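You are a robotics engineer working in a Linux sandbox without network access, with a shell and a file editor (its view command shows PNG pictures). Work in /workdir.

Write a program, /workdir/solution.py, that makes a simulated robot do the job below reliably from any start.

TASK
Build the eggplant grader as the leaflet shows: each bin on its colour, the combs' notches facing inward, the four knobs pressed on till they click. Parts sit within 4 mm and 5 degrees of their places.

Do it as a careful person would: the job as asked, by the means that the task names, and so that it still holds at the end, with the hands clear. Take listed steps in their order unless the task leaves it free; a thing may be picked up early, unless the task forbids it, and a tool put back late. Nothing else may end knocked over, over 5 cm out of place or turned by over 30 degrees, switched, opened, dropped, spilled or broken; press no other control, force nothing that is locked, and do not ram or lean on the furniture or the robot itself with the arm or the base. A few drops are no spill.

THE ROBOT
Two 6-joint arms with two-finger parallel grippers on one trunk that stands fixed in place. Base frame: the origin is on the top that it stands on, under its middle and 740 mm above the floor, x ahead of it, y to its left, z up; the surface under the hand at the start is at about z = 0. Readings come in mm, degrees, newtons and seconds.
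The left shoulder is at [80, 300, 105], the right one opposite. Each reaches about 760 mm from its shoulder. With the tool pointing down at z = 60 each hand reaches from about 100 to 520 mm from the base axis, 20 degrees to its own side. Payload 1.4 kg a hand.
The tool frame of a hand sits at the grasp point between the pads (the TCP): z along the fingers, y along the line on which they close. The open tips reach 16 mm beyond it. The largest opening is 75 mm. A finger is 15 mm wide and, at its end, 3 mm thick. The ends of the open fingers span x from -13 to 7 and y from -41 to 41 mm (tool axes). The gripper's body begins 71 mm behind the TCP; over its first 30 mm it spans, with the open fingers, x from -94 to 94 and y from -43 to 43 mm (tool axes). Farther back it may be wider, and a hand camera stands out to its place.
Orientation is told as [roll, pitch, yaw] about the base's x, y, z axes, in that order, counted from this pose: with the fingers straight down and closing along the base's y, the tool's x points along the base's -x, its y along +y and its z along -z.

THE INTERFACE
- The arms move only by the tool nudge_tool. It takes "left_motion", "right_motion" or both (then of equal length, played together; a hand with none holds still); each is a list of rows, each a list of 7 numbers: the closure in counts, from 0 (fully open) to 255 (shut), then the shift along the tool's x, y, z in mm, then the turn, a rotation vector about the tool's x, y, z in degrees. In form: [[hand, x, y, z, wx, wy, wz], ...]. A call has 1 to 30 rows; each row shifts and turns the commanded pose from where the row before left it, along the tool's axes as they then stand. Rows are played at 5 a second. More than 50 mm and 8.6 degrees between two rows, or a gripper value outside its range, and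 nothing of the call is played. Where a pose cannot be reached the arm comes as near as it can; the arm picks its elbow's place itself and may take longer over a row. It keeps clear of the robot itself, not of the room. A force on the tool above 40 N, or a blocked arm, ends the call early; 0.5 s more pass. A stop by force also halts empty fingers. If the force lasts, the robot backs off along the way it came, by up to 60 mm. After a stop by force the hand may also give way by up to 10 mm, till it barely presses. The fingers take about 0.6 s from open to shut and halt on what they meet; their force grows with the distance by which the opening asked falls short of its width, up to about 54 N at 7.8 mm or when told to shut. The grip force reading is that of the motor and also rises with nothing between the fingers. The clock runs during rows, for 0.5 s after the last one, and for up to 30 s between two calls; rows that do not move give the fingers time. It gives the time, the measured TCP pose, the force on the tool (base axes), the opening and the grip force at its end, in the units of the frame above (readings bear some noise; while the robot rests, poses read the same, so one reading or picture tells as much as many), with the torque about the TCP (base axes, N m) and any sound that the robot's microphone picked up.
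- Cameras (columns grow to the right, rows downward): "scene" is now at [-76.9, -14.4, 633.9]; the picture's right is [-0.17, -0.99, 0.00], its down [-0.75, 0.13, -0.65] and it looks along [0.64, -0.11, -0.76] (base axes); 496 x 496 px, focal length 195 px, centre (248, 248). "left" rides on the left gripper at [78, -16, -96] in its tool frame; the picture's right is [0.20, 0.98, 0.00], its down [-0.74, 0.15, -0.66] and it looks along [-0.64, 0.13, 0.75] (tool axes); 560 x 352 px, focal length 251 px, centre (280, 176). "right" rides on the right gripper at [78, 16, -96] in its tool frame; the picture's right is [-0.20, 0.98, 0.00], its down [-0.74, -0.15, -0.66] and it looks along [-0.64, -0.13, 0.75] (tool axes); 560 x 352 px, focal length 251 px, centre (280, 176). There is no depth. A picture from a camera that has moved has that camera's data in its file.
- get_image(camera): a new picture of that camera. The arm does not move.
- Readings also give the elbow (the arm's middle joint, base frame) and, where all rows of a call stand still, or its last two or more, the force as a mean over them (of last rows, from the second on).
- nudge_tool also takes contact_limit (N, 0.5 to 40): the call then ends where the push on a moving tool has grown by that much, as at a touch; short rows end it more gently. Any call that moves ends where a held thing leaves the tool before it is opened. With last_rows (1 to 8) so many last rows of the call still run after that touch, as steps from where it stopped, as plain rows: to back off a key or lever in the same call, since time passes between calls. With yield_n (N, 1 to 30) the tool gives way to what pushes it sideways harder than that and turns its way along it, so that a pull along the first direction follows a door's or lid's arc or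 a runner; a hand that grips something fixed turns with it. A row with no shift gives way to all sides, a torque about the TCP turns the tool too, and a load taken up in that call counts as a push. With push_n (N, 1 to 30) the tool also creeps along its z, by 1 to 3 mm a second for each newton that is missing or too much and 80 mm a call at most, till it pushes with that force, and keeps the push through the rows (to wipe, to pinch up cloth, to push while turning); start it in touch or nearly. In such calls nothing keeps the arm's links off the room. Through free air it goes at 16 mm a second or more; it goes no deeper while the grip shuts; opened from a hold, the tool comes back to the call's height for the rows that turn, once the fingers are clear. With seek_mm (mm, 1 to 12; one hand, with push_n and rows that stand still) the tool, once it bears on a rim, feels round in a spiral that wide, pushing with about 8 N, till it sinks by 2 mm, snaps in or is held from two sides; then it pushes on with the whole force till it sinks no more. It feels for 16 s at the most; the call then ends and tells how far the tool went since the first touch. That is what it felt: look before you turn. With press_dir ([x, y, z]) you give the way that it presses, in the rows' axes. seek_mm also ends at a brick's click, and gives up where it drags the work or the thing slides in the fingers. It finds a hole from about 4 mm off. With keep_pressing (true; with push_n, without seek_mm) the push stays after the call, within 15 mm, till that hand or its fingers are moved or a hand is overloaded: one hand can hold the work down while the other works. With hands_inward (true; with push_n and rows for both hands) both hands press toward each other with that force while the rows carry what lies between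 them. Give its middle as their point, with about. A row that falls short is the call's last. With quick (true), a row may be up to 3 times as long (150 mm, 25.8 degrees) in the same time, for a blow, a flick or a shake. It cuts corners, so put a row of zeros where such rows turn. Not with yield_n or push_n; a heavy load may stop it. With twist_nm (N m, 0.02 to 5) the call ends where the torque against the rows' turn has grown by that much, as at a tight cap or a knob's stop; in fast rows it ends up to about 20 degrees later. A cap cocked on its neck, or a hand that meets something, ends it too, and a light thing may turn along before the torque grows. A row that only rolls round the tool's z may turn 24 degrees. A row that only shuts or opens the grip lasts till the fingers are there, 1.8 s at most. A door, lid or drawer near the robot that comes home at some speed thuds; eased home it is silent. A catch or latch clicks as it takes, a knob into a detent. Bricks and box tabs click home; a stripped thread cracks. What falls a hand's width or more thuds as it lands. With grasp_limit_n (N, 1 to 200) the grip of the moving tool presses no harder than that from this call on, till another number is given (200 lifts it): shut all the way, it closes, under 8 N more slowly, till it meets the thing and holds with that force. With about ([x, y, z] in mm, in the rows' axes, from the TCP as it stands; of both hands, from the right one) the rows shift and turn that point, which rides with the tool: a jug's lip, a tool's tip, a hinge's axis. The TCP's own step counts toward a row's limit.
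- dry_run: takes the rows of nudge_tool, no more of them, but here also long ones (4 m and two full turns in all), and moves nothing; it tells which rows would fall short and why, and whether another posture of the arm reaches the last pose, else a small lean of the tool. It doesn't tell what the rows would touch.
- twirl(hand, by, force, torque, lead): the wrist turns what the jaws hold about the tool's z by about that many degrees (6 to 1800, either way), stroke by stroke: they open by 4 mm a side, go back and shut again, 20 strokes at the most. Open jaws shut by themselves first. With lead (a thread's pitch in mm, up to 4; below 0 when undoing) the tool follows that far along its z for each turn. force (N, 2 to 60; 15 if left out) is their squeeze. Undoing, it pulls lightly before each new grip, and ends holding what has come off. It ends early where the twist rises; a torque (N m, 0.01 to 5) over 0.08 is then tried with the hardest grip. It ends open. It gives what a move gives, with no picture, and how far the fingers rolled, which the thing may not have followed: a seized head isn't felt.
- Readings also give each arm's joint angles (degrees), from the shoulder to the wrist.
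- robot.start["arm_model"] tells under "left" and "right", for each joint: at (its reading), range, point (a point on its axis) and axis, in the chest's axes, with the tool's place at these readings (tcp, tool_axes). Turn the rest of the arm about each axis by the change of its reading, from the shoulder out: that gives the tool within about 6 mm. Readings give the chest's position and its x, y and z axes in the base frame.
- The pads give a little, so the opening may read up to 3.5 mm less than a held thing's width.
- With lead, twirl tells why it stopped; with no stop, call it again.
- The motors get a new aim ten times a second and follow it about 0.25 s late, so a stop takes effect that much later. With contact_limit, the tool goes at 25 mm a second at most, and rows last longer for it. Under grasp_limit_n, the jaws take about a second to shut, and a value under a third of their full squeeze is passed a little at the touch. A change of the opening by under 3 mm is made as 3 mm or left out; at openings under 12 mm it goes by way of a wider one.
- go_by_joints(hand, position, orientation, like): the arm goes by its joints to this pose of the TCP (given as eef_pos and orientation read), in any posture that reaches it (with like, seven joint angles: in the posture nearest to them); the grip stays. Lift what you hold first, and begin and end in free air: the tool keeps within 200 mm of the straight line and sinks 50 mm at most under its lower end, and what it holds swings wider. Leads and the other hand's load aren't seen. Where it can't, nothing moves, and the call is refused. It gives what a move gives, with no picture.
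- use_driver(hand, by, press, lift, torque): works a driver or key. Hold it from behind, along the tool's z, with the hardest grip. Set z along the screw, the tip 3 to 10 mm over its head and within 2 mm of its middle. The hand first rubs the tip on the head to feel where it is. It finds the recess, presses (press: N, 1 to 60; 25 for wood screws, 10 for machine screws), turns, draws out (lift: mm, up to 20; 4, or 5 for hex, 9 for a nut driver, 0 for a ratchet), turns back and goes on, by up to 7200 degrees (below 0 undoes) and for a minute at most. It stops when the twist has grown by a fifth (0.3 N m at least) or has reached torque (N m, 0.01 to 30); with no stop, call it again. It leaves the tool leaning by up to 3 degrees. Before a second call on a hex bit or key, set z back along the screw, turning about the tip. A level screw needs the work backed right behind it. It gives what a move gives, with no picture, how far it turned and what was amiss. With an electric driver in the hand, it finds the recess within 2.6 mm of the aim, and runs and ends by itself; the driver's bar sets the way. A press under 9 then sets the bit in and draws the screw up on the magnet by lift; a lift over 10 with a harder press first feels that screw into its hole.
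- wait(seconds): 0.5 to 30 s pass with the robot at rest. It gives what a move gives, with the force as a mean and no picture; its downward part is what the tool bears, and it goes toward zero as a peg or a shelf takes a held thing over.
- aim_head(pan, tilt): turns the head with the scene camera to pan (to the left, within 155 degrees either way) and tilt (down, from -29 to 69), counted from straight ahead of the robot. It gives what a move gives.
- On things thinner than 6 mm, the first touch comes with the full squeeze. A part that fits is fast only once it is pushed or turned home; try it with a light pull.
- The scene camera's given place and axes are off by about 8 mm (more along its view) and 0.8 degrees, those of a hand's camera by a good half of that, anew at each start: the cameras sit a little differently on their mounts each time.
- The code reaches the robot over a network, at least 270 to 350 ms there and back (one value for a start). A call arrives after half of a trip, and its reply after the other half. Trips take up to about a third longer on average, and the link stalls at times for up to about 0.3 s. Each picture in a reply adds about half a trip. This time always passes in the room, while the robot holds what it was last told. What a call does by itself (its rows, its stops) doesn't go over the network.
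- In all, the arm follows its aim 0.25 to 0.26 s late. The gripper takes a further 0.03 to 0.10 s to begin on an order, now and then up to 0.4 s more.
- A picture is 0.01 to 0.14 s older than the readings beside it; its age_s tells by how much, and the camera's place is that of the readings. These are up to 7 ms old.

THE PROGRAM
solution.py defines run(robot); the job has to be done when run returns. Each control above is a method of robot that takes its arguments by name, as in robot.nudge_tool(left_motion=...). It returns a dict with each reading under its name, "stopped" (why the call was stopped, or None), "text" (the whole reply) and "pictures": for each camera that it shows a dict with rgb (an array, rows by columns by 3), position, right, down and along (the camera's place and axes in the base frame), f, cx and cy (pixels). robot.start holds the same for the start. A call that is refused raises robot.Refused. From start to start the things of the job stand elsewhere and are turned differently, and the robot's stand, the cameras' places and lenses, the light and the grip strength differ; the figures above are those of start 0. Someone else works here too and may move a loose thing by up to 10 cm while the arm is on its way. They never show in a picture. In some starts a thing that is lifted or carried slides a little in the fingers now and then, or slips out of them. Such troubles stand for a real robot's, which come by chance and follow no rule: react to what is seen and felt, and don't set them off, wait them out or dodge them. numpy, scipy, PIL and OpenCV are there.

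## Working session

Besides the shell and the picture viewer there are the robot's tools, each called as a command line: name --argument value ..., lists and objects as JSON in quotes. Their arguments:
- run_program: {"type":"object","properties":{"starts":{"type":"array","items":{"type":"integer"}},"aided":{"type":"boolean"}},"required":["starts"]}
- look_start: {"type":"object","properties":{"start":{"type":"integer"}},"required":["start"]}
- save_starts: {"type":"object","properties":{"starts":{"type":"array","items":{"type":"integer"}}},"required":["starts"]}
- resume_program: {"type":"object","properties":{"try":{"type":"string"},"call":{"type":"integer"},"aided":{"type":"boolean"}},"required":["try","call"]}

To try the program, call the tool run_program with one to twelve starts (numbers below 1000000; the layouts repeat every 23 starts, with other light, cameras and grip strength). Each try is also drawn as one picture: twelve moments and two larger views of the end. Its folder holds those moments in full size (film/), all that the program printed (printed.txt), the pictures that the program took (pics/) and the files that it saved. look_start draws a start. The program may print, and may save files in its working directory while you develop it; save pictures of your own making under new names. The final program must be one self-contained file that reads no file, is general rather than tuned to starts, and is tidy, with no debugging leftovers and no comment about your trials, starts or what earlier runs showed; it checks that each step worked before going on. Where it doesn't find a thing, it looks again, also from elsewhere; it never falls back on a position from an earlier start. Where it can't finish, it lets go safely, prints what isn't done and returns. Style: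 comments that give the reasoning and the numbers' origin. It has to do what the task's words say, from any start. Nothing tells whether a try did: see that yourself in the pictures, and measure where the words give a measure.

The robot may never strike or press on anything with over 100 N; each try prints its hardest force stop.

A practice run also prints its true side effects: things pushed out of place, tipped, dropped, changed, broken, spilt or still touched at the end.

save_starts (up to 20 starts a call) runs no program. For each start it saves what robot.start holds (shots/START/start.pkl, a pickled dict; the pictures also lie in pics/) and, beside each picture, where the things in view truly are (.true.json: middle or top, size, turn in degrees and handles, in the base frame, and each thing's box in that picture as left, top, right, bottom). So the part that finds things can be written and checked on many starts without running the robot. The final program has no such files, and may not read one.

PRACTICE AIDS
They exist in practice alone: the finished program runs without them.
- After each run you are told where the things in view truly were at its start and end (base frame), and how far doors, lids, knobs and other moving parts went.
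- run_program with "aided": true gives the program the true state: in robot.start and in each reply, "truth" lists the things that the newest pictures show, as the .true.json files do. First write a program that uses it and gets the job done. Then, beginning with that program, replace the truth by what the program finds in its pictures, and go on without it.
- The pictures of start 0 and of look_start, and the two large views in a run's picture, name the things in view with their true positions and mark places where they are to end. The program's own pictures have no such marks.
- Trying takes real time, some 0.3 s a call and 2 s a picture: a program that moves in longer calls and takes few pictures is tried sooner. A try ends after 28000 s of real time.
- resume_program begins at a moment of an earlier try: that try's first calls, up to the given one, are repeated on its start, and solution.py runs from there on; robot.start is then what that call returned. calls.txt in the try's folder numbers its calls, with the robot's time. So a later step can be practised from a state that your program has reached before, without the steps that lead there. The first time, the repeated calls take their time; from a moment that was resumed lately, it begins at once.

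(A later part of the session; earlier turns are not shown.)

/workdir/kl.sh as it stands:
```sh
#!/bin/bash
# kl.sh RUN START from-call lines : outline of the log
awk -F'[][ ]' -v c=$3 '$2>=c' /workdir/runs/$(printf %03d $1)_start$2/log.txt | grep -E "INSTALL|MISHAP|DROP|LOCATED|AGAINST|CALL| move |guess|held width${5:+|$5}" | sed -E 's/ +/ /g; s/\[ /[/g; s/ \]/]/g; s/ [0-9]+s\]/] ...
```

run_program --starts '[70,71,72,73,74,75,76,77,78,79,80,81]' --aided true

```text
start 70: the program ran to its end; ended at 1944 s after 826 calls; force stops 0; side effects: none; picture: runs/030_start70/film.png
truly, at the start (base frame, mm): grader base middle [327.0, -106.0, 16.0], turned -96.0 degrees; size bin middle [245.0, -436.0, 20.0], turned -83.0 degrees; size bin middle [315.0, -338.0, 20.0], turned -88.0 degrees; size bin middle [156.0, -586.0, 20.0], turned -20.0 degrees; size bin middle [416.0, -444.0, 20.0], turned -90.0 degrees; tall comb middle [277.0, 163.0, 72.0], turned -90.0 degrees; keeper bar middle [248.0, 239.0, 7.0], turned -102.0 degrees; short comb middle [277.0, 109.0, 60.0], turned -90.0 degrees; keeper bar middle [272.0, 367.0, 7.0], turned -131.0 degrees; grading rod middle [552.0, 236.0, 18.0], turned -168.0 degrees; grading rod middle [582.0, 242.0, 18.0], turned -168.0 degrees; grading rod middle [613.0, 248.0, 18.0], turned -168.0 degrees; grading rod middle [643.0, 254.0, 18.0], turned -168.0 degrees; push knob middle [501.0, -262.0, 9.0], turned -34.0 degrees; push knob middle [625.0, -425.0, 9.0], turned 104.0 degrees; push knob middle [502.0, -119.0, 9.0], turned 154.0 degrees
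truly, at the end (base frame, mm): grader base middle [327.0, -106.0, 16.0], turned -96.0 degrees; size bin middle [337.0, -15.0, 32.0], turned -96.0 degrees; size bin middle [331.0, -75.0, 32.0], turned -96.0 degrees; size bin middle [324.0, -135.0, 32.0], turned 84.0 degrees; size bin middle [317.0, -196.0, 32.0], turned 84.0 degrees; tall comb middle [342.0, 32.0, 76.0], turned -96.0 degrees; keeper bar middle [312.0, -245.0, 99.0], turned 84.0 degrees; short comb middle [313.0, -244.0, 64.0], turned -96.0 degrees; keeper bar middle [342.0, 31.0, 124.0], turned -96.0 degrees; grading rod middle [265.0, -101.0, 97.0], turned 19.0 degrees; grading rod middle [308.0, -105.0, 97.0], turned 162.0 degrees; grading rod middle [388.0, -114.0, 97.0], turned 30.0 degrees; grading rod middle [348.0, -109.0, 97.0], turned 145.0 degrees; push knob middle [249.0, 41.0, 141.0], turned -102.0 degrees; push knob middle [436.0, 22.0, 141.0], turned 98.0 degrees; push knob middle [406.0, -254.0, 116.0], turned 73.0 degrees
dropped the rod (lift); trying anew
dropped the keeper bar (travel 0.33); trying anew
dropped the keeper bar (lift); trying anew
no way to take the keeper bar to its place; trying anew
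the hand does not get to the knob; trying anew
DONE [] calls 826 pics 261 clicks 4 2107s

start 71: the program ran to its end; ended at 2486 s after 1032 calls; force stops 0; side effects: none; picture: runs/030_start71/film.png
truly, at the start (base frame, mm): grader base middle [313.0, -98.0, 16.0], turned -94.0 degrees; size bin middle [441.0, -473.0, 20.0], turned -4.0 degrees; size bin middle [213.0, -344.0, 20.0], turned -81.0 degrees; size bin middle [313.0, -545.0, 20.0], turned 172.0 degrees; size bin middle [611.0, -484.0, 20.0], turned 21.0 degrees; tall comb middle [302.0, 173.0, 72.0], turned -87.0 degrees; keeper bar middle [349.0, 231.0, 7.0], turned -86.0 degrees; short comb middle [304.0, 119.0, 60.0], turned -87.0 degrees; keeper bar middle [306.0, 357.0, 7.0], turned 38.0 degrees; grading rod middle [548.0, 238.0, 18.0], turned 173.0 degrees; grading rod middle [579.0, 234.0, 18.0], turned 173.0 degrees; grading rod middle [610.0, 230.0, 18.0], turned 173.0 degrees; grading rod middle [640.0, 226.0, 18.0], turned 173.0 degrees; push knob middle [465.0, -348.0, 9.0], turned 174.0 degrees; push knob middle [469.0, 12.0, 9.0], turned -124.0 degrees; push knob middle [410.0, -324.0, 9.0], turned -148.0 degrees
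truly, at the end (base frame, mm): grader base middle [313.0, -98.0, 16.0], turned -94.0 degrees; size bin middle [320.0, -7.0, 32.0], turned 86.0 degrees; size bin middle [315.0, -68.0, 32.0], turned -94.0 degrees; size bin middle [312.0, -128.0, 32.0], turned -94.0 degrees; size bin middle [309.0, -188.0, 32.0], turned 86.0 degrees; tall comb middle [323.0, 41.0, 76.0], turned -94.0 degrees; keeper bar middle [303.0, -236.0, 99.0], turned 86.0 degrees; short comb middle [304.0, -237.0, 64.0], turned -94.0 degrees; keeper bar middle [323.0, 41.0, 124.0], turned 86.0 degrees; grading rod middle [293.0, -98.0, 97.0], turned 4.0 degrees; grading rod middle [375.0, -102.0, 97.0], turned 150.0 degrees; grading rod middle [252.0, -96.0, 97.0], turned -7.0 degrees; grading rod middle [333.0, -99.0, 97.0], turned 168.0 degrees; push knob middle [398.0, -243.0, 116.0], turned -102.0 degrees; push knob middle [210.0, -231.0, 116.0], turned 16.0 degrees; push knob middle [416.0, 34.0, 141.0], turned -164.0 degrees
dropped the orange bin (lift); trying anew
dropped the red bin (travel 0.51); trying anew
dropped the keeper bar (travel 0.22); trying anew
dropped the knob (lift); trying anew
dropped the knob (travel 0.29); trying anew
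the hand does not get to the knob; trying anew
dropped the knob (travel 0.44); trying anew
dropped the knob (travel 0.63); trying anew
DONE [] calls 1032 pics 322 clicks 4 2416s

start 72: the program ran to its end; ended at 5346 s after 1500 calls; force stops 2, the hardest at 41 N; side effects: none; picture: runs/030_start72/film.png
truly, at the start (base frame, mm): grader base middle [363.0, -64.0, 16.0], turned -89.0 degrees; size bin middle [210.0, -381.0, 20.0], turned -77.0 degrees; size bin middle [318.0, -284.0, 20.0], turned -86.0 degrees; size bin middle [272.0, -534.0, 20.0], turned 79.0 degrees; size bin middle [625.0, -414.0, 20.0], turned 130.0 degrees; tall comb middle [327.0, 214.0, 72.0], turned -87.0 degrees; keeper bar middle [247.0, 330.0, 7.0], turned -95.0 degrees; short comb middle [330.0, 160.0, 60.0], turned -87.0 degrees; keeper bar middle [402.0, 375.0, 7.0], turned -6.0 degrees; grading rod middle [507.0, 316.0, 18.0], turned 165.0 degrees; grading rod middle [537.0, 308.0, 18.0], turned 165.0 degrees; grading rod middle [567.0, 299.0, 18.0], turned 165.0 degrees; grading rod middle [596.0, 291.0, 18.0], turned 165.0 degrees; push knob middle [471.0, -329.0, 9.0], turned -174.0 degrees; push knob middle [474.0, -268.0, 9.0], turned 105.0 degrees; push knob middle [507.0, -175.0, 9.0], turned -90.0 degrees
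truly, at the end (base frame, mm): grader base middle [363.0, -64.0, 16.0], turned -89.0 degrees; size bin middle [361.0, 27.0, 32.0], turned -89.0 degrees; size bin middle [364.0, -33.0, 32.0], turned -89.0 degrees; size bin middle [363.0, -94.0, 32.0], turned -88.0 degrees; size bin middle [363.0, -158.0, 32.0], turned -89.0 degrees; tall comb middle [361.0, 75.0, 76.0], turned -89.0 degrees; keeper bar middle [247.0, 330.0, 7.0], turned -95.0 degrees; short comb middle [367.0, -203.0, 64.0], turned -89.0 degrees; keeper bar middle [402.0, 375.0, 7.0], turned -6.0 degrees; grading rod middle [384.0, -65.0, 97.0], turned 14.0 degrees; grading rod middle [344.0, -63.0, 98.0], turned 5.0 degrees; grading rod middle [302.0, -65.0, 97.0], turned 1.0 degrees; grading rod middle [741.0, 256.0, 5.0], turned 179.0 degrees; push knob middle [471.0, -329.0, 9.0], turned -174.0 degrees; push knob middle [474.0, -268.0, 9.0], turned 105.0 degrees; push knob middle [366.0, -422.0, 9.0], turned -148.0 degrees
dropped the blue bin (lift); trying anew
the rod slipped out; trying anew
dropped the rod (travel 0.29); trying anew
no way to take the rod to its place; trying anew
no way to take the rod to its place; trying anew
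no way to take the rod to its place; trying anew
no way to take the rod to its place; trying anew
no way to take the rod to its place; trying anew
no way to take the rod to its place; trying anew
no way to take the rod to its place; trying anew
no way to take the rod to its place; trying anew
 3043, in call
    if DBG['calls'] > globals().get('CAP', 1500): raise RuntimeError('call cap')
                                                  ^^^^^^^^^^^^^^^^^^^^^^^^^^^^^^
RuntimeError: call cap

calls 1501 pics 500 clicks 0 4376s

start 73: the program ran to its end; ended at 1684 s after 805 calls; force stops 0; side effects: none; picture: runs/030_start73/film.png
truly, at the start (base frame, mm): grader base middle [335.0, -107.0, 16.0], turned -95.0 degrees; size bin middle [202.0, -417.0, 20.0], turned -103.0 degrees; size bin middle [301.0, -325.0, 20.0], turned -89.0 degrees; size bin middle [295.0, -506.0, 20.0], turned -91.0 degrees; size bin middle [585.0, -515.0, 20.0], turned -154.0 degrees; tall comb middle [333.0, 185.0, 72.0], turned -83.0 degrees; keeper bar middle [280.0, 255.0, 7.0], turned -83.0 degrees; short comb middle [339.0, 131.0, 60.0], turned -83.0 degrees; keeper bar middle [295.0, 385.0, 7.0], turned -70.0 degrees; grading rod middle [519.0, 234.0, 18.0], turned -177.0 degrees; grading rod middle [550.0, 236.0, 18.0], turned -177.0 degrees; grading rod middle [580.0, 237.0, 18.0], turned -177.0 degrees; grading rod middle [611.0, 239.0, 18.0], turned -177.0 degrees; push knob middle [312.0, -424.0, 9.0], turned -30.0 degrees; push knob middle [420.0, -539.0, 9.0], turned -128.0 degrees; push knob middle [509.0, -188.0, 9.0], turned -76.0 degrees
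truly, at the end (base frame, mm): grader base middle [336.0, -107.0, 16.0], turned -95.0 degrees; size bin middle [342.0, -16.0, 32.0], turned -95.0 degrees; size bin middle [338.0, -76.0, 32.0], turned -95.0 degrees; size bin middle [333.0, -136.0, 32.0], turned -95.0 degrees; size bin middle [330.0, -198.0, 32.0], turned -95.0 degrees; tall comb middle [348.0, 32.0, 76.0], turned -95.0 degrees; keeper bar middle [347.0, 31.0, 124.0], turned -95.0 degrees; short comb middle [323.0, -246.0, 64.0], turned -95.0 degrees; keeper bar middle [323.0, -245.0, 99.0], turned -95.0 degrees; grading rod middle [273.0, -104.0, 97.0], turned 20.0 degrees; grading rod middle [356.0, -110.0, 97.0], turned 147.0 degrees; grading rod middle [315.0, -107.0, 97.0], turned 24.0 degrees; grading rod middle [397.0, -112.0, 97.0], turned 149.0 degrees; push knob middle [254.0, 40.0, 141.0], turned -55.0 degrees; push knob middle [441.0, 24.0, 141.0], turned -11.0 degrees; push knob middle [417.0, -254.0, 116.0], turned -156.0 degrees
dropped the keeper bar (travel 0.55); trying anew
dropped the knob (lift); trying anew
dropped the knob (travel 0.25); trying anew
DONE [] calls 805 pics 255 clicks 4 1885s

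start 74: the program ran to its end; ended at 1726 s after 770 calls; force stops 0; side effects: none; picture: runs/030_start74/film.png
truly, at the start (base frame, mm): grader base middle [349.0, -101.0, 16.0], turned -91.0 degrees; size bin middle [286.0, -411.0, 20.0], turned -87.0 degrees; size bin middle [278.0, -311.0, 20.0], turned -90.0 degrees; size bin middle [539.0, -557.0, 20.0], turned -156.0 degrees; size bin middle [261.0, -539.0, 20.0], turned 103.0 degrees; tall comb middle [319.0, 187.0, 72.0], turned -89.0 degrees; keeper bar middle [339.0, 343.0, 7.0], turned 70.0 degrees; short comb middle [320.0, 133.0, 60.0], turned -89.0 degrees; keeper bar middle [344.0, 259.0, 7.0], turned 83.0 degrees; grading rod middle [518.0, 220.0, 18.0], turned -173.0 degrees; grading rod middle [549.0, 223.0, 18.0], turned -173.0 degrees; grading rod middle [580.0, 227.0, 18.0], turned -173.0 degrees; grading rod middle [611.0, 230.0, 18.0], turned -173.0 degrees; push knob middle [434.0, -378.0, 9.0], turned 165.0 degrees; push knob middle [457.0, -310.0, 9.0], turned -9.0 degrees; push knob middle [178.0, -66.0, 9.0], turned 71.0 degrees
truly, at the end (base frame, mm): grader base middle [349.0, -101.0, 16.0], turned -91.0 degrees; size bin middle [349.0, -11.0, 32.0], turned -91.0 degrees; size bin middle [350.0, -70.0, 32.0], turned -91.0 degrees; size bin middle [350.0, -131.0, 32.0], turned -91.0 degrees; size bin middle [348.0, -192.0, 32.0], turned 89.0 degrees; tall comb middle [351.0, 38.0, 76.0], turned -91.0 degrees; keeper bar middle [350.0, 37.0, 124.0], turned 89.0 degrees; short comb middle [348.0, -240.0, 64.0], turned -91.0 degrees; keeper bar middle [348.0, -240.0, 99.0], turned -90.0 degrees; grading rod middle [369.0, -102.0, 97.0], turned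 31.0 degrees; grading rod middle [329.0, -100.0, 98.0], turned 167.0 degrees; grading rod middle [287.0, -102.0, 97.0], turned 25.0 degrees; grading rod middle [411.0, -101.0, 97.0], turned 15.0 degrees; push knob middle [442.0, -241.0, 116.0], turned 124.0 degrees; push knob middle [257.0, 39.0, 141.0], turned -9.0 degrees; push knob middle [254.0, -239.0, 116.0], turned 41.0 degrees
dropped the rod (lift); trying anew
dropped the knob (travel 0.17); trying anew
dropped the knob (travel 0.20); trying anew
DONE [] calls 770 pics 247 clicks 4 1843s

start 75: the program ran to its end; ended at 1841 s after 798 calls; force stops 0; side effects: none; picture: runs/030_start75/film.png
truly, at the start (base frame, mm): grader base middle [309.0, -105.0, 16.0], turned -89.0 degrees; size bin middle [254.0, -433.0, 20.0], turned -81.0 degrees; size bin middle [215.0, -327.0, 20.0], turned 79.0 degrees; size bin middle [466.0, -570.0, 20.0], turned -151.0 degrees; size bin middle [525.0, -433.0, 20.0], turned -90.0 degrees; tall comb middle [306.0, 169.0, 72.0], turned -85.0 degrees; keeper bar middle [328.0, 234.0, 7.0], turned -90.0 degrees; short comb middle [311.0, 115.0, 60.0], turned -85.0 degrees; keeper bar middle [335.0, 369.0, 7.0], turned -151.0 degrees; grading rod middle [497.0, 284.0, 18.0], turned 164.0 degrees; grading rod middle [526.0, 276.0, 18.0], turned 164.0 degrees; grading rod middle [556.0, 267.0, 18.0], turned 164.0 degrees; grading rod middle [586.0, 259.0, 18.0], turned 164.0 degrees; push knob middle [213.0, -535.0, 9.0], turned 34.0 degrees; push knob middle [461.0, -41.0, 9.0], turned -130.0 degrees; push knob middle [493.0, -228.0, 9.0], turned -137.0 degrees
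truly, at the end (base frame, mm): grader base middle [309.0, -105.0, 16.0], turned -89.0 degrees; size bin middle [309.0, -14.0, 32.0], turned -89.0 degrees; size bin middle [308.0, -74.0, 32.0], turned -89.0 degrees; size bin middle [309.0, -135.0, 32.0], turned -89.0 degrees; size bin middle [309.0, -194.0, 32.0], turned 91.0 degrees; tall comb middle [306.0, 34.0, 76.0], turned -89.0 degrees; keeper bar middle [311.0, -243.0, 99.0], turned 91.0 degrees; short comb middle [311.0, -244.0, 64.0], turned -89.0 degrees; keeper bar middle [306.0, 34.0, 124.0], turned 91.0 degrees; grading rod middle [369.0, -104.0, 97.0], turned 18.0 degrees; grading rod middle [330.0, -105.0, 97.0], turned 13.0 degrees; grading rod middle [247.0, -106.0, 97.0], turned 0.0 degrees; grading rod middle [288.0, -106.0, 97.0], turned 10.0 degrees; push knob middle [212.0, 32.0, 141.0], turned 47.0 degrees; push knob middle [400.0, 36.0, 141.0], turned 141.0 degrees; push knob middle [217.0, -245.0, 116.0], turned -93.0 degrees
truly, parts that move: desk fan vanes turns from 0 (shut) to 180 (open) degrees: 0 at the start, 0 to 0 on the way, 0 at the end
no free way for the right arm; trying anew
dropped the keeper bar (travel 0.20); trying anew
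dropped the knob (travel 0.30); trying anew
dropped the knob (travel 0.17); trying anew
DONE [] calls 798 pics 256 clicks 4 1933s

start 76: the program ran to its end; ended at 2140 s after 895 calls; force stops 0; side effects: none; picture: runs/030_start76/film.png
truly, at the start (base frame, mm): grader base middle [341.0, -21.0, 16.0], turned -88.0 degrees; size bin middle [242.0, -351.0, 20.0], turned -90.0 degrees; size bin middle [209.0, -273.0, 20.0], turned 89.0 degrees; size bin middle [115.0, -482.0, 20.0], turned -79.0 degrees; size bin middle [478.0, -429.0, 20.0], turned -100.0 degrees; tall comb middle [292.0, 263.0, 72.0], turned -87.0 degrees; keeper bar middle [295.0, 330.0, 7.0], turned -83.0 degrees; short comb middle [295.0, 209.0, 60.0], turned -87.0 degrees; keeper bar middle [163.0, 451.0, 7.0], turned -122.0 degrees; grading rod middle [498.0, 325.0, 18.0], turned -167.0 degrees; grading rod middle [528.0, 333.0, 18.0], turned -167.0 degrees; grading rod middle [558.0, 340.0, 18.0], turned -167.0 degrees; grading rod middle [588.0, 347.0, 18.0], turned -167.0 degrees; push knob middle [461.0, -272.0, 9.0], turned 13.0 degrees; push knob middle [363.0, -381.0, 9.0], turned 17.0 degrees; push knob middle [416.0, -237.0, 9.0], turned 178.0 degrees
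truly, at the end (base frame, mm): grader base middle [340.0, -21.0, 16.0], turned -88.0 degrees; size bin middle [339.0, 71.0, 32.0], turned -88.0 degrees; size bin middle [340.0, 8.0, 32.0], turned -88.0 degrees; size bin middle [343.0, -51.0, 32.0], turned 92.0 degrees; size bin middle [343.0, -113.0, 32.0], turned -88.0 degrees; tall comb middle [336.0, 117.0, 76.0], turned -88.0 degrees; keeper bar middle [337.0, 117.0, 124.0], turned -88.0 degrees; short comb middle [345.0, -160.0, 64.0], turned -88.0 degrees; keeper bar middle [344.0, -160.0, 99.0], turned -88.0 degrees; grading rod middle [319.0, -22.0, 98.0], turned 150.0 degrees; grading rod middle [278.0, -24.0, 97.0], turned 1.0 degrees; grading rod middle [361.0, -21.0, 97.0], turned 9.0 degrees; grading rod middle [403.0, -21.0, 97.0], turned 178.0 degrees; push knob middle [430.0, 120.0, 141.0], turned 61.0 degrees; push knob middle [251.0, -163.0, 116.0], turned 64.0 degrees; push knob middle [439.0, -157.0, 116.0], turned 165.0 degrees
dropped the white comb (travel 0.14); trying anew
dropped the keeper bar (travel 0.39); trying anew
dropped the keeper bar (travel 0.49); trying anew
dropped the knob (travel 0.13); trying anew
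DONE [] calls 895 pics 279 clicks 4 2242s

start 77: the program ran to its end; ended at 1916 s after 795 calls; force stops 0; side effects: none; picture: runs/030_start77/film.png
truly, at the start (base frame, mm): grader base middle [305.0, -102.0, 16.0], turned -90.0 degrees; size bin middle [218.0, -404.0, 20.0], turned -87.0 degrees; size bin middle [249.0, -318.0, 20.0], turned -90.0 degrees; size bin middle [317.0, -588.0, 20.0], turned -3.0 degrees; size bin middle [498.0, -463.0, 20.0], turned -107.0 degrees; tall comb middle [276.0, 182.0, 72.0], turned -83.0 degrees; keeper bar middle [304.0, 251.0, 7.0], turned -84.0 degrees; short comb middle [283.0, 128.0, 60.0], turned -83.0 degrees; keeper bar middle [314.0, 366.0, 7.0], turned -78.0 degrees; grading rod middle [453.0, 220.0, 18.0], turned 180.0 degrees; grading rod middle [484.0, 220.0, 18.0], turned 180.0 degrees; grading rod middle [515.0, 220.0, 18.0], turned 180.0 degrees; grading rod middle [546.0, 220.0, 18.0], turned 180.0 degrees; push knob middle [369.0, -361.0, 9.0], turned 122.0 degrees; push knob middle [384.0, -419.0, 9.0], turned 86.0 degrees; push knob middle [409.0, -575.0, 9.0], turned 22.0 degrees
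truly, at the end (base frame, mm): grader base middle [305.0, -102.0, 16.0], turned -90.0 degrees; size bin middle [304.0, -12.0, 32.0], turned -90.0 degrees; size bin middle [305.0, -72.0, 32.0], turned -90.0 degrees; size bin middle [306.0, -131.0, 32.0], turned 90.0 degrees; size bin middle [305.0, -194.0, 32.0], turned -90.0 degrees; tall comb middle [305.0, 37.0, 76.0], turned -90.0 degrees; keeper bar middle [304.0, -241.0, 99.0], turned -90.0 degrees; short comb middle [305.0, -241.0, 64.0], turned -90.0 degrees; keeper bar middle [304.0, 37.0, 124.0], turned -90.0 degrees; grading rod middle [324.0, -103.0, 97.0], turned 32.0 degrees; grading rod middle [366.0, -103.0, 97.0], turned 155.0 degrees; grading rod middle [242.0, -104.0, 97.0], turned 25.0 degrees; grading rod middle [285.0, -103.0, 97.0], turned 168.0 degrees; push knob middle [399.0, -241.0, 116.0], turned 46.0 degrees; push knob middle [211.0, -241.0, 116.0], turned 101.0 degrees; push knob middle [211.0, 37.0, 141.0], turned 78.0 degrees
dropped the keeper bar (travel 0.54); trying anew
dropped the knob (travel 0.25); trying anew
DONE [] calls 795 pics 255 clicks 4 2030s

start 78: the program ran to its end; ended at 2320 s after 1045 calls; force stops 0; side effects: none; picture: runs/030_start78/film.png
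truly, at the start (base frame, mm): grader base middle [216.0, 4.0, 16.0], turned 91.0 degrees; size bin middle [266.0, -319.0, 20.0], turned -82.0 degrees; size bin middle [282.0, -214.0, 20.0], turned -87.0 degrees; size bin middle [226.0, -468.0, 20.0], turned 118.0 degrees; size bin middle [527.0, -414.0, 20.0], turned 154.0 degrees; tall comb middle [274.0, 283.0, 72.0], turned -81.0 degrees; keeper bar middle [330.0, 343.0, 7.0], turned -90.0 degrees; short comb middle [280.0, 229.0, 60.0], turned -81.0 degrees; keeper bar middle [276.0, 400.0, 7.0], turned 86.0 degrees; grading rod middle [574.0, 351.0, 18.0], turned 155.0 degrees; grading rod middle [602.0, 338.0, 18.0], turned 155.0 degrees; grading rod middle [630.0, 325.0, 18.0], turned 155.0 degrees; grading rod middle [658.0, 312.0, 18.0], turned 155.0 degrees; push knob middle [446.0, 64.0, 9.0], turned -88.0 degrees; push knob middle [383.0, 65.0, 9.0], turned 146.0 degrees; push knob middle [460.0, -264.0, 9.0], turned 173.0 degrees
truly, at the end (base frame, mm): grader base middle [216.0, 4.0, 16.0], turned 91.0 degrees; size bin middle [219.0, -87.0, 32.0], turned -89.0 degrees; size bin middle [218.0, -26.0, 32.0], turned -89.0 degrees; size bin middle [216.0, 36.0, 32.0], turned 91.0 degrees; size bin middle [215.0, 95.0, 32.0], turned -89.0 degrees; tall comb middle [218.0, -135.0, 76.0], turned 91.0 degrees; keeper bar middle [214.0, 143.0, 99.0], turned -89.0 degrees; short comb middle [214.0, 143.0, 64.0], turned 91.0 degrees; keeper bar middle [218.0, -134.0, 124.0], turned 91.0 degrees; grading rod middle [154.0, 5.0, 97.0], turned -3.0 degrees; grading rod middle [236.0, 5.0, 97.0], turned -6.0 degrees; grading rod middle [277.0, 7.0, 97.0], turned -15.0 degrees; grading rod middle [196.0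, 4.0, 97.0], turned -8.0 degrees; push knob middle [308.0, 144.0, 116.0], turned -116.0 degrees; push knob middle [124.0, -135.0, 141.0], turned 38.0 degrees; push knob middle [120.0, 142.0, 116.0], turned -94.0 degrees
the orange bin is not in its place
dropped the knob (travel 0.19); trying anew
DONE [] calls 1045 pics 332 clicks 4 2415s

start 79: the program ran to its end; ended at 2999 s after 1218 calls; force stops 0; side effects: none; picture: runs/030_start79/film.png
truly, at the start (base frame, mm): grader base middle [355.0, -102.0, 16.0], turned -90.0 degrees; size bin middle [295.0, -412.0, 20.0], turned -89.0 degrees; size bin middle [300.0, -336.0, 20.0], turned -91.0 degrees; size bin middle [524.0, -525.0, 20.0], turned -101.0 degrees; size bin middle [178.0, -558.0, 20.0], turned -158.0 degrees; tall comb middle [317.0, 166.0, 72.0], turned -83.0 degrees; keeper bar middle [313.0, 231.0, 7.0], turned -87.0 degrees; short comb middle [323.0, 112.0, 60.0], turned -83.0 degrees; keeper bar middle [295.0, 338.0, 7.0], turned 86.0 degrees; grading rod middle [528.0, 223.0, 18.0], turned -168.0 degrees; grading rod middle [558.0, 230.0, 18.0], turned -168.0 degrees; grading rod middle [588.0, 236.0, 18.0], turned -168.0 degrees; grading rod middle [619.0, 243.0, 18.0], turned -168.0 degrees; push knob middle [204.0, -45.0, 9.0], turned -128.0 degrees; push knob middle [501.0, -280.0, 9.0], turned -7.0 degrees; push knob middle [407.0, -478.0, 9.0], turned -54.0 degrees
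truly, at the end (base frame, mm): grader base middle [355.0, -102.0, 16.0], turned -90.0 degrees; size bin middle [356.0, -12.0, 32.0], turned -90.0 degrees; size bin middle [354.0, -71.0, 32.0], turned -90.0 degrees; size bin middle [355.0, -132.0, 32.0], turned -90.0 degrees; size bin middle [354.0, -193.0, 32.0], turned -90.0 degrees; tall comb middle [355.0, 37.0, 76.0], turned -90.0 degrees; keeper bar middle [355.0, 36.0, 124.0], turned -90.0 degrees; short comb middle [355.0, -241.0, 64.0], turned -90.0 degrees; keeper bar middle [356.0, -241.0, 99.0], turned -90.0 degrees; grading rod middle [417.0, -103.0, 97.0], turned 35.0 degrees; grading rod middle [335.0, -104.0, 97.0], turned 29.0 degrees; grading rod middle [376.0, -101.0, 98.0], turned 151.0 degrees; grading rod middle [294.0, -104.0, 97.0], turned 145.0 degrees; push knob middle [261.0, 37.0, 141.0], turned -2.0 degrees; push knob middle [449.0, 37.0, 141.0], turned -99.0 degrees; push knob middle [261.0, -241.0, 116.0], turned 99.0 degrees
dropped the keeper bar (travel 0.28); trying anew
the left arm is blocked; trying anew
dropped the knob (travel 0.41); trying anew
dropped the knob (travel 0.35); trying anew
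dropped the knob (travel 0.65); trying anew
DONE [] calls 1218 pics 378 clicks 4 2937s

start 80: the program ran to its end; ended at 2212 s after 944 calls; force stops 0; side effects: none; picture: runs/030_start80/film.png
truly, at the start (base frame, mm): grader base middle [320.0, -112.0, 16.0], turned -156.0 degrees; size bin middle [291.0, -403.0, 20.0], turned -92.0 degrees; size bin middle [300.0, -327.0, 20.0], turned -90.0 degrees; size bin middle [249.0, -570.0, 20.0], turned -19.0 degrees; size bin middle [574.0, -487.0, 20.0], turned -84.0 degrees; tall comb middle [316.0, 163.0, 72.0], turned -98.0 degrees; keeper bar middle [225.0, 248.0, 7.0], turned -85.0 degrees; short comb middle [309.0, 109.0, 60.0], turned -98.0 degrees; keeper bar middle [323.0, 329.0, 7.0], turned -93.0 degrees; grading rod middle [542.0, 248.0, 18.0], turned 175.0 degrees; grading rod middle [573.0, 246.0, 18.0], turned 175.0 degrees; grading rod middle [604.0, 243.0, 18.0], turned 175.0 degrees; grading rod middle [635.0, 240.0, 18.0], turned 175.0 degrees; push knob middle [420.0, -504.0, 9.0], turned 105.0 degrees; push knob middle [463.0, -365.0, 9.0], turned -94.0 degrees; push knob middle [424.0, -328.0, 9.0], turned -162.0 degrees
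truly, at the end (base frame, mm): grader base middle [320.0, -112.0, 16.0], turned -156.0 degrees; size bin middle [404.0, -76.0, 32.0], turned -156.0 degrees; size bin middle [348.0, -100.0, 32.0], turned -155.0 degrees; size bin middle [293.0, -124.0, 32.0], turned -156.0 degrees; size bin middle [237.0, -149.0, 32.0], turned 24.0 degrees; tall comb middle [447.0, -55.0, 76.0], turned -156.0 degrees; keeper bar middle [193.0, -169.0, 99.0], turned -156.0 degrees; short comb middle [193.0, -169.0, 64.0], turned -156.0 degrees; keeper bar middle [447.0, -55.0, 124.0], turned -156.0 degrees; grading rod middle [293.0, -57.0, 97.0], turned 79.0 degrees; grading rod middle [310.0, -95.0, 97.0], turned 82.0 degrees; grading rod middle [343.0, -169.0, 97.0], turned -30.0 degrees; grading rod middle [329.0, -130.0, 98.0], turned -58.0 degrees; push knob middle [485.0, -140.0, 141.0], turned 45.0 degrees; push knob middle [154.0, -84.0, 116.0], turned 7.0 degrees; push knob middle [232.0, -255.0, 116.0], turned -171.0 degrees
dropped the knob (travel 0.50); trying anew
dropped the knob (travel 0.57); trying anew
dropped the knob (lift); trying anew
DONE [] calls 944 pics 300 clicks 4 2239s

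start 81: the program ran to its end; ended at 2131 s after 902 calls; force stops 0; side effects: none; picture: runs/030_start81/film.png
truly, at the start (base frame, mm): grader base middle [306.0, -101.0, 16.0], turned -82.0 degrees; size bin middle [192.0, -431.0, 20.0], turned -107.0 degrees; size bin middle [256.0, -332.0, 20.0], turned -91.0 degrees; size bin middle [220.0, -579.0, 20.0], turned 124.0 degrees; size bin middle [608.0, -486.0, 20.0], turned -86.0 degrees; tall comb middle [330.0, 170.0, 72.0], turned -90.0 degrees; keeper bar middle [341.0, 222.0, 7.0], turned -93.0 degrees; short comb middle [330.0, 116.0, 60.0], turned -90.0 degrees; keeper bar middle [382.0, 354.0, 7.0], turned 111.0 degrees; grading rod middle [545.0, 251.0, 18.0], turned 172.0 degrees; grading rod middle [575.0, 247.0, 18.0], turned 172.0 degrees; grading rod middle [606.0, 243.0, 18.0], turned 172.0 degrees; grading rod middle [637.0, 238.0, 18.0], turned 172.0 degrees; push knob middle [510.0, -352.0, 9.0], turned -145.0 degrees; push knob middle [474.0, -60.0, 9.0], turned -157.0 degrees; push knob middle [497.0, -511.0, 9.0], turned 75.0 degrees
truly, at the end (base frame, mm): grader base middle [306.0, -101.0, 16.0], turned -82.0 degrees; size bin middle [294.0, -10.0, 32.0], turned -82.0 degrees; size bin middle [302.0, -71.0, 32.0], turned -82.0 degrees; size bin middle [311.0, -132.0, 32.0], turned -82.0 degrees; size bin middle [319.0, -194.0, 32.0], turned 97.0 degrees; tall comb middle [286.0, 37.0, 76.0], turned -82.0 degrees; keeper bar middle [325.0, -238.0, 99.0], turned 98.0 degrees; short comb middle [326.0, -239.0, 64.0], turned -82.0 degrees; keeper bar middle [286.0, 36.0, 124.0], turned -82.0 degrees; grading rod middle [245.0, -112.0, 97.0], turned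 12.0 degrees; grading rod middle [367.0, -93.0, 97.0], turned 162.0 degrees; grading rod middle [285.0, -105.0, 97.0], turned 12.0 degrees; grading rod middle [326.0, -98.0, 98.0], turned -175.0 degrees; push knob middle [233.0, -252.0, 116.0], turned 164.0 degrees; push knob middle [419.0, -225.0, 116.0], turned 134.0 degrees; push knob middle [379.0, 50.0, 141.0], turned -118.0 degrees
dropped the keeper bar (travel 0.29); trying anew
dropped the knob (travel 0.33); trying anew
DONE [] calls 902 pics 287 clicks 4 2074s
```

```bash
cd /workdir
./kl.sh 30 72 380 60 | grep -v guess | head -24; for s in 70 71 75 79; do echo == $s; grep -E -B3 "MISHAP (the hand|no free|the left)" runs/030_start$s/log.txt | sed -E 's/ +/ /g; s/\[ /[/g; s/ \]/]/g; s/ [0-9]+s\]/]/' | cut -c1-260; done; grep -h CALL runs/030_start*/log.txt | grep -v "heard: snap$" | sed -E 's/ +/ /g' | cut -c1-200
```

```text
[387 p128] INSTALL rod [528.2 308.6 17.5] -> [332.1 -62.1 97.4]
[387 p128] move left cost 0.6 direct lean 30 grasp [0. 0. 0.] lean 20
[398 p130] held width 8.9 [-0. 0.5 -0.4 -0.3 0.1 0.1]
[423 p140] INSTALL rod [588.2 291.8 17.2] -> [414.2 -61. 97.1]
[423 p140] move left cost 0.8 direct lean 30 grasp [0. 0. 0.] lean 26
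[433 p142] held width 9.0 [-0.2 -0.9 -0.1 0.3 -0.2 0.1]
[434 p142] CALL nudge_tool stopped in row 7 (left hand): the held thing left the tool; the commanded pose is now the measured one 
[434 p142] MISHAP the rod slipped out
[451 p148] LOCATED rod TRUE [-350.7 247.2 20.] z[10.0, 30.0] tilt 89
[451 p148] INSTALL rod [596. 291.8 18.9] -> [414.4 -60.8 97.2]
[451 p148] move left cost 0.8 direct lean 29 grasp [0. 0. 0.] lean 26
[460 p150] held width 9.0 [-0.2 0.2 0.4 0. -0.1 0.2]
[463 p151] DROP rod travel 0.29 [600.1 262.8 119.1]
[463 p151] MISHAP dropped the rod (travel 0.29)
[486 p159] LOCATED rod TRUE [-313.4 383.5 5.] z[-2.0, 12.0] tilt 90
[486 p159] INSTALL rod [732. 257.8 5.9] -> [412.8 -61.4 97.3]
[486 p159] move None
[486 p159] MISHAP no way to take the rod to its place
[509 p167] LOCATED rod TRUE [-313.4 383.5 5.] z[-2.0, 12.0] tilt 90
[509 p167] INSTALL rod [725.3 258.2 4.] -> [413.1 -61. 97.2]
[509 p167] move None
[509 p167] MISHAP no way to take the rod to its place
[519 p170] CALL nudge_tool stopped in row 28 (left hand): the force on the tool passed its limit at 41 N (the readings are from af
[521 p170] CALL nudge_tool stopped in row 6 (left hand): the force on the tool passed its limit at 41 N (the readings are from aft
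== 70
[748 p238] go right True err [-0.6 -0.8 -1. -0.1 0. 0.2] F [1.9 -0.6 1.1] w 36.1
[749 p238] go right True err [1.6 -0.5 5.2 -0.1 -0.2 0.3] F [-1. 0.5 -0.3] w 36.1
[750 p238] go right True err [-0.2 0.5 -1.6 -0. 0.1 -0.1] F [2.3 0.1 -0.7] w 36.1
[750 p238] MISHAP the hand does not get to the knob
== 71
[678 p217] go left True err [0.6 -1.2 6.3 -0.1 -0.8 0.1] F [-0.8 0.6 2.7] w 36.0
[679 p217] go left True err [0.5 -0.3 4.8 -0.1 -0.5 0.] F [-2. 1.4 1.4] w 36.0
[680 p217] go left True err [0.3 -0.6 -6.3 0.2 0.5 -0.1] F [0.5 -0.3 -0.5] w 36.0
[680 p217] MISHAP the hand does not get to the knob
== 75
[92 p31] route right None [220.9 -88.5 116.4]
[92 p31] route right None [220.9 -88.5 116.4]
[92 p31] route right None [220.9 -88.5 116.4]
[92 p31] MISHAP no free way for the right arm
== 79
[531 p176] CALL nudge_tool None left hand out of reach, approached as far as the arm can: row 1 (row 1: the arm would meet the robot's body; short by 5.0 mm and 4.0 degrees)
[531 p176] route left 1 [209.3 293.6 42.6]
[533 p176] CALL nudge_tool None left hand out of reach, approached as far as the arm can: row 1 (row 1: the arm would meet the robot's body; short by 5.0 mm and 4.0 degrees)
[533 p176] MISHAP the left arm is blocked
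[434 p142 960s] CALL nudge_tool stopped in row 7 (left hand): the held thing left the tool; the commanded pose is now the measured one stopped in row 7 (left hand): the held thing left the tool; the c
[519 p170 1391s] CALL nudge_tool stopped in row 28 (left hand): the force on the tool passed its limit at 41 N (the readings are from after the stop); the commanded pose is now the measured one stops 
[521 p170 1392s] CALL nudge_tool stopped in row 6 (left hand): the force on the tool passed its limit at 41 N (the readings are from after the stop); the commanded pose is now the measured one stops s
[117 p38 268s] CALL nudge_tool stopped in row 3 (right hand): the arm was blocked; the commanded pose is now the measured one the right forearm leant on something, up to 11 N | stops so far: 1 | stopp
[648 p212 1697s] CALL nudge_tool None heard: snap | stops so far: 1
[709 p231 1839s] CALL nudge_tool None heard: snap | stops so far: 1
[750 p242 1939s] CALL nudge_tool None heard: snap | stops so far: 1
[786 p253 2013s] CALL nudge_tool None heard: snap | stops so far: 1
[527 p176 1349s] CALL nudge_tool None left hand out of reach, approached as far as the arm can: row 1 (row 1: the arm would meet the robot's body; short by 7.0 mm and 5.0 degrees)
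[529 p176 1351s] CALL nudge_tool None left hand out of reach, approached as far as the arm can: row 1 (row 1: the arm would meet the robot's body; short by 6.0 mm and 4.0 degrees)
[531 p176 1353s] CALL nudge_tool None left hand out of reach, approached as far as the arm can: row 1 (row 1: the arm would meet the robot's body; short by 5.0 mm and 4.0 degrees)
[533 p176 1354s] CALL nudge_tool None left hand out of reach, approached as far as the arm can: row 1 (row 1: the arm would meet the robot's body; short by 5.0 mm and 4.0 degrees)
[534 p176 1355s] CALL nudge_tool None left hand out of reach, approached as far as the arm can: row 1 (row 1: the arm would meet the robot's body; short by 5.0 mm and 0.0 degrees)
[995 p311 2430s] CALL nudge_tool None heard: thud
[541 p174 1239s] CALL nudge_tool None heard: thud
[837 p267 2024s] CALL nudge_tool None heard: thud
```

```bash
cd /workdir && for f in $(grep -l "slipped out" runs/0[23]*/log.txt); do echo == $f; grep -B14 "MISHAP.*slipped out" $f | grep -E "INSTALL| move |held width|CALL|MISHAP| go " | tail -n 5 | sed -E 's/ +/ /g; s/\[ /[/g; s/ \]/]/g; s/ [0-9]+s\]/]/; s/; the commanded.*//' | cut -c1-130; done
```

```text
== runs/025_start2/log.txt
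[141 p47] go right True err [-0.5 -0.3 0.1 0. -0.1 0.3] F [-1.7 0.4 1.2] w 24.1
[142 p47] held width 2.1 [0.1 0.4 -0.5 0. 0.3 0.3]
[143 p47] go right True err [-1.3 0.1 -5.2 0.3 0.7 -0.1] F [-0.3 0.3 -0.8] w 2.1
[145 p48] CALL nudge_tool stopped in row 23 (right hand): the held thing left the tool
[145 p48] MISHAP the blue bin slipped out
== runs/026_start11/log.txt
[297 p102] go left True err [-0.5 -0.1 -0.3 0.1 0.1 -0.1] F [-0.8 0.2 0.3] w 21.8
[298 p102] held width 8.8 [0.4 -0.2 -0.8 -0.3 0.2 -0.1]
[299 p102] go left True err [-0.2 1.1 -0.1 -0.1 0. 0.] F [-0.7 0.3 -1.5] w 8.8
[301 p103] CALL nudge_tool stopped in row 7 (left hand): the held thing left the tool
[301 p103] MISHAP the rod slipped out
== runs/026_start15/log.txt
[390 p130] go left True err [-2.2 -0.5 -4.1 0.2 0.4 -0.3] F [-3.3 0.2 -0.5] w 22.0
[391 p130] go left True err [0.9 0.4 2. 0. -0.2 0.1] F [1.6 -0.1 -0.3] w 22.0
[392 p130] held width 8.8 [1.2 0.7 1.9 0.1 0. 0.2]
[393 p130] CALL nudge_tool stopped in row 9 (left hand): the held thing left the tool
[393 p130] MISHAP the rod slipped out
== runs/026_start17/log.txt
[67 p24] go right True err [-0.1 0.1 -0.4 -0.1 0.1 -0.2] F [-2.3 0.9 -0.1] w 23.8
[68 p24] held width 2.0 [-0.2 -0.3 -0.5 -0. 0. -0.3]
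[69 p24] go right True err [-0.2 0.2 -0.3 0.1 0. -0.1] F [0.6 0. -1.] w 2.0
[71 p25] CALL nudge_tool stopped in row 6 (right hand): the held thing left the tool
[71 p25] MISHAP the yellow bin slipped out
== runs/026_start20/log.txt
[337 p113] go left True err [-1.3 -0.2 -1.9 -0.2 0.4 -0.] F [0.2 0. 0.] w 21.8
[338 p113] go left True err [0.1 -0.2 -0.8 0.1 -0. 0.1] F [0.6 0.2 -0.4] w 21.8
[339 p113] held width 8.8 [-0.3 0. -0.5 -0.1 0.2 0.]
[340 p113] CALL nudge_tool stopped in row 7 (left hand): the held thing left the tool
[340 p113] MISHAP the rod slipped out
== runs/029_start49/log.txt
[541 p176] go left True err [1. 0.6 2.1 -0.1 -0.2 0.1] F [-1. 0.1 -0.1] w 21.7
[542 p176] go left True err [0.3 -0.1 0.2 -0.1 -0.1 0.1] F [-1.7 0.5 -0.8] w 21.7
[543 p176] held width 8.7 [-0.6 0.3 0.5 0. -0. 0.1]
[544 p176] CALL nudge_tool stopped in row 8 (left hand): the held thing left the tool
[544 p176] MISHAP the rod slipped out
== runs/030_start72/log.txt
[431 p142] go left True err [2.7 1.3 1.7 0.1 -0.4 0.1] F [-1.5 0.3 -0.2] w 21.8
[432 p142] go left True err [-0.7 0.1 -0.3 -0.2 0.3 0.2] F [0.4 -0.5 0.8] w 21.8
[433 p142] held width 9.0 [-0.2 -0.9 -0.1 0.3 -0.2 0.1]
[434 p142] CALL nudge_tool stopped in row 7 (left hand): the held thing left the tool
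[434 p142] MISHAP the rod slipped out
```

```bash
cd /workdir && f=$(grep -l "leant on" runs/030*/log.txt); echo $f; grep -B16 -A5 "leant on" $f | grep -v TRUE | sed -E 's/ +/ /g; s/\[ /[/g; s/ \]/]/g; s/ [0-9]+s\]/]/' | cut -c1-150; echo; awk -F'[][ ]' '$2>=515 && $2<=545' runs/030_start79/log.txt | grep -v "TRUE\|look\|CALL" | sed -E 's/ +/ /g; s/\[ /[/g; s/ \]/]/g; s/ [0-9]+s\]/]/' | cut -c1-130 | head -20
```

```text
runs/030_start77/log.txt
[106 p35] go right True err [0.3 0.5 0.3 0.1 -0. 0.2] F [1.2 0.8 0.8] w 2.2
[108 p35] go right True err [0.4 0. -1. -0.1 0.1 -0.1] F [-0.2 0.1 -0.6] w 13.3
[109 p36] look right leaflet base yellowb orangeb bluebin rodrest rod rod rod rod 
[110 p36] go right True err [0.3 0. -0.2 -0. 0. -0.] F [0.4 0.4 -0.6] w 13.3
[110 p36] SITS [True]
[110 p36] INSTALL red bin [304.3 -595.1 -0.1] -> [301.2 -136.4 11.8]
[110 p36] move right cost 0.0 direct lean 8 grasp [-26.4 0. 30.] lean 8
[111 p36] route right 1 [269.4 -586.2 87.9]
[113 p37] look right redbin knob 
[114 p37] go right True err [0.5 0.2 0.2 -0.2 -0.2 0.] F [-0.4 0. -0.3] w 24.1
[115 p38] look right redbin knob 
[116 p38] go right True err [-1. -0.6 -0.6 0. 0. 0.1] F [0.1 0.2 0.1] w 24.1
[117 p38] CALL nudge_tool stopped in row 3 (right hand): the arm was blocked; the commanded pose is now the measured one the right forearm leant on so
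[117 p38] go right False err [0.3 1.2 3.4 0.1 0.1 0.2] F [0. -0.2 0.9] w 24.1
[118 p38] held width 2.0 [-0.5 -0.3 3.6 -0. -0.1 0.2]
[119 p38] go right True err [-0.2 2.7 -1.3 0.8 0.5 0.] F [-0.8 0.8 -0.6] w 2.0
[120 p39] look right redbin knob 

[515 p173] guess 0.87 [63 82 122 88] [335.5 307.5 10.2] yaw 1 up [10. 0.2 0.1]
[515 p173] INSTALL keeper bar [339.5 313.7 9.7] -> [353.8 -246.6 92.8]
[515 p173] move left cost 20.8 via [239.7 299.2] lean 8 grasp [5. -30. 6.9] lean 55
[516 p173] route left 1 [366.7 288.9 65.3]
[519 p174] go left True err [1. -0.8 1. -0. -0.1 0.1] F [1.5 0.2 -0.2] w 34.2
[521 p175] go left True err [0.5 -0.6 -1.2 0. 0.1 -0.1] F [0.8 0.1 -0.1] w 34.2
[522 p175] go left True err [0.6 0.6 0.2 -0. 0. -0.2] F [-0.2 -0.6 0.3] w 34.2
[523 p175] held width 13.2 [-0.1 -0.5 -1. -0. -0. -0.2]
[524 p175] go left True err [-0.5 -0.5 -1.9 0.1 0.2 -0.1] F [0.4 -0.2 -1.] w 13.2
[525 p176] route left 2 [209.3 293.6 42.6]
[527 p176] route left 1 [209.3 293.6 42.6]
[529 p176] route left 1 [209.3 293.6 42.6]
[531 p176] route left 1 [209.3 293.6 42.6]
[533 p176] MISHAP the left arm is blocked
[534 p176] go left False err [0.1 -0.3 -24.2 -0. 0. 0.1] F [1.2 -0.8 -1.9] w 13.2
[534 p176] route left 4 [281.5 270.8 39.3]
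[539 p177] go left True err [-0.2 0.4 -1.2 0. 0.1 0.] F [-0.3 0.5 -0.4] w 13.2
[541 p178] go left True err [-1.5 -0.3 1.8 -0.2 0.4 0.3] F [-0.6 0.3 1.1] w 13.2
[542 p178] go left True err [-1.5 -1.8 0.9 -0.5 0.6 -0.1] F [-0.7 -0.5 1.7] w 13.2
[542 p178] hover 0 aim [0. 0. 2.] is [-0.3 2.5 3.3]
```

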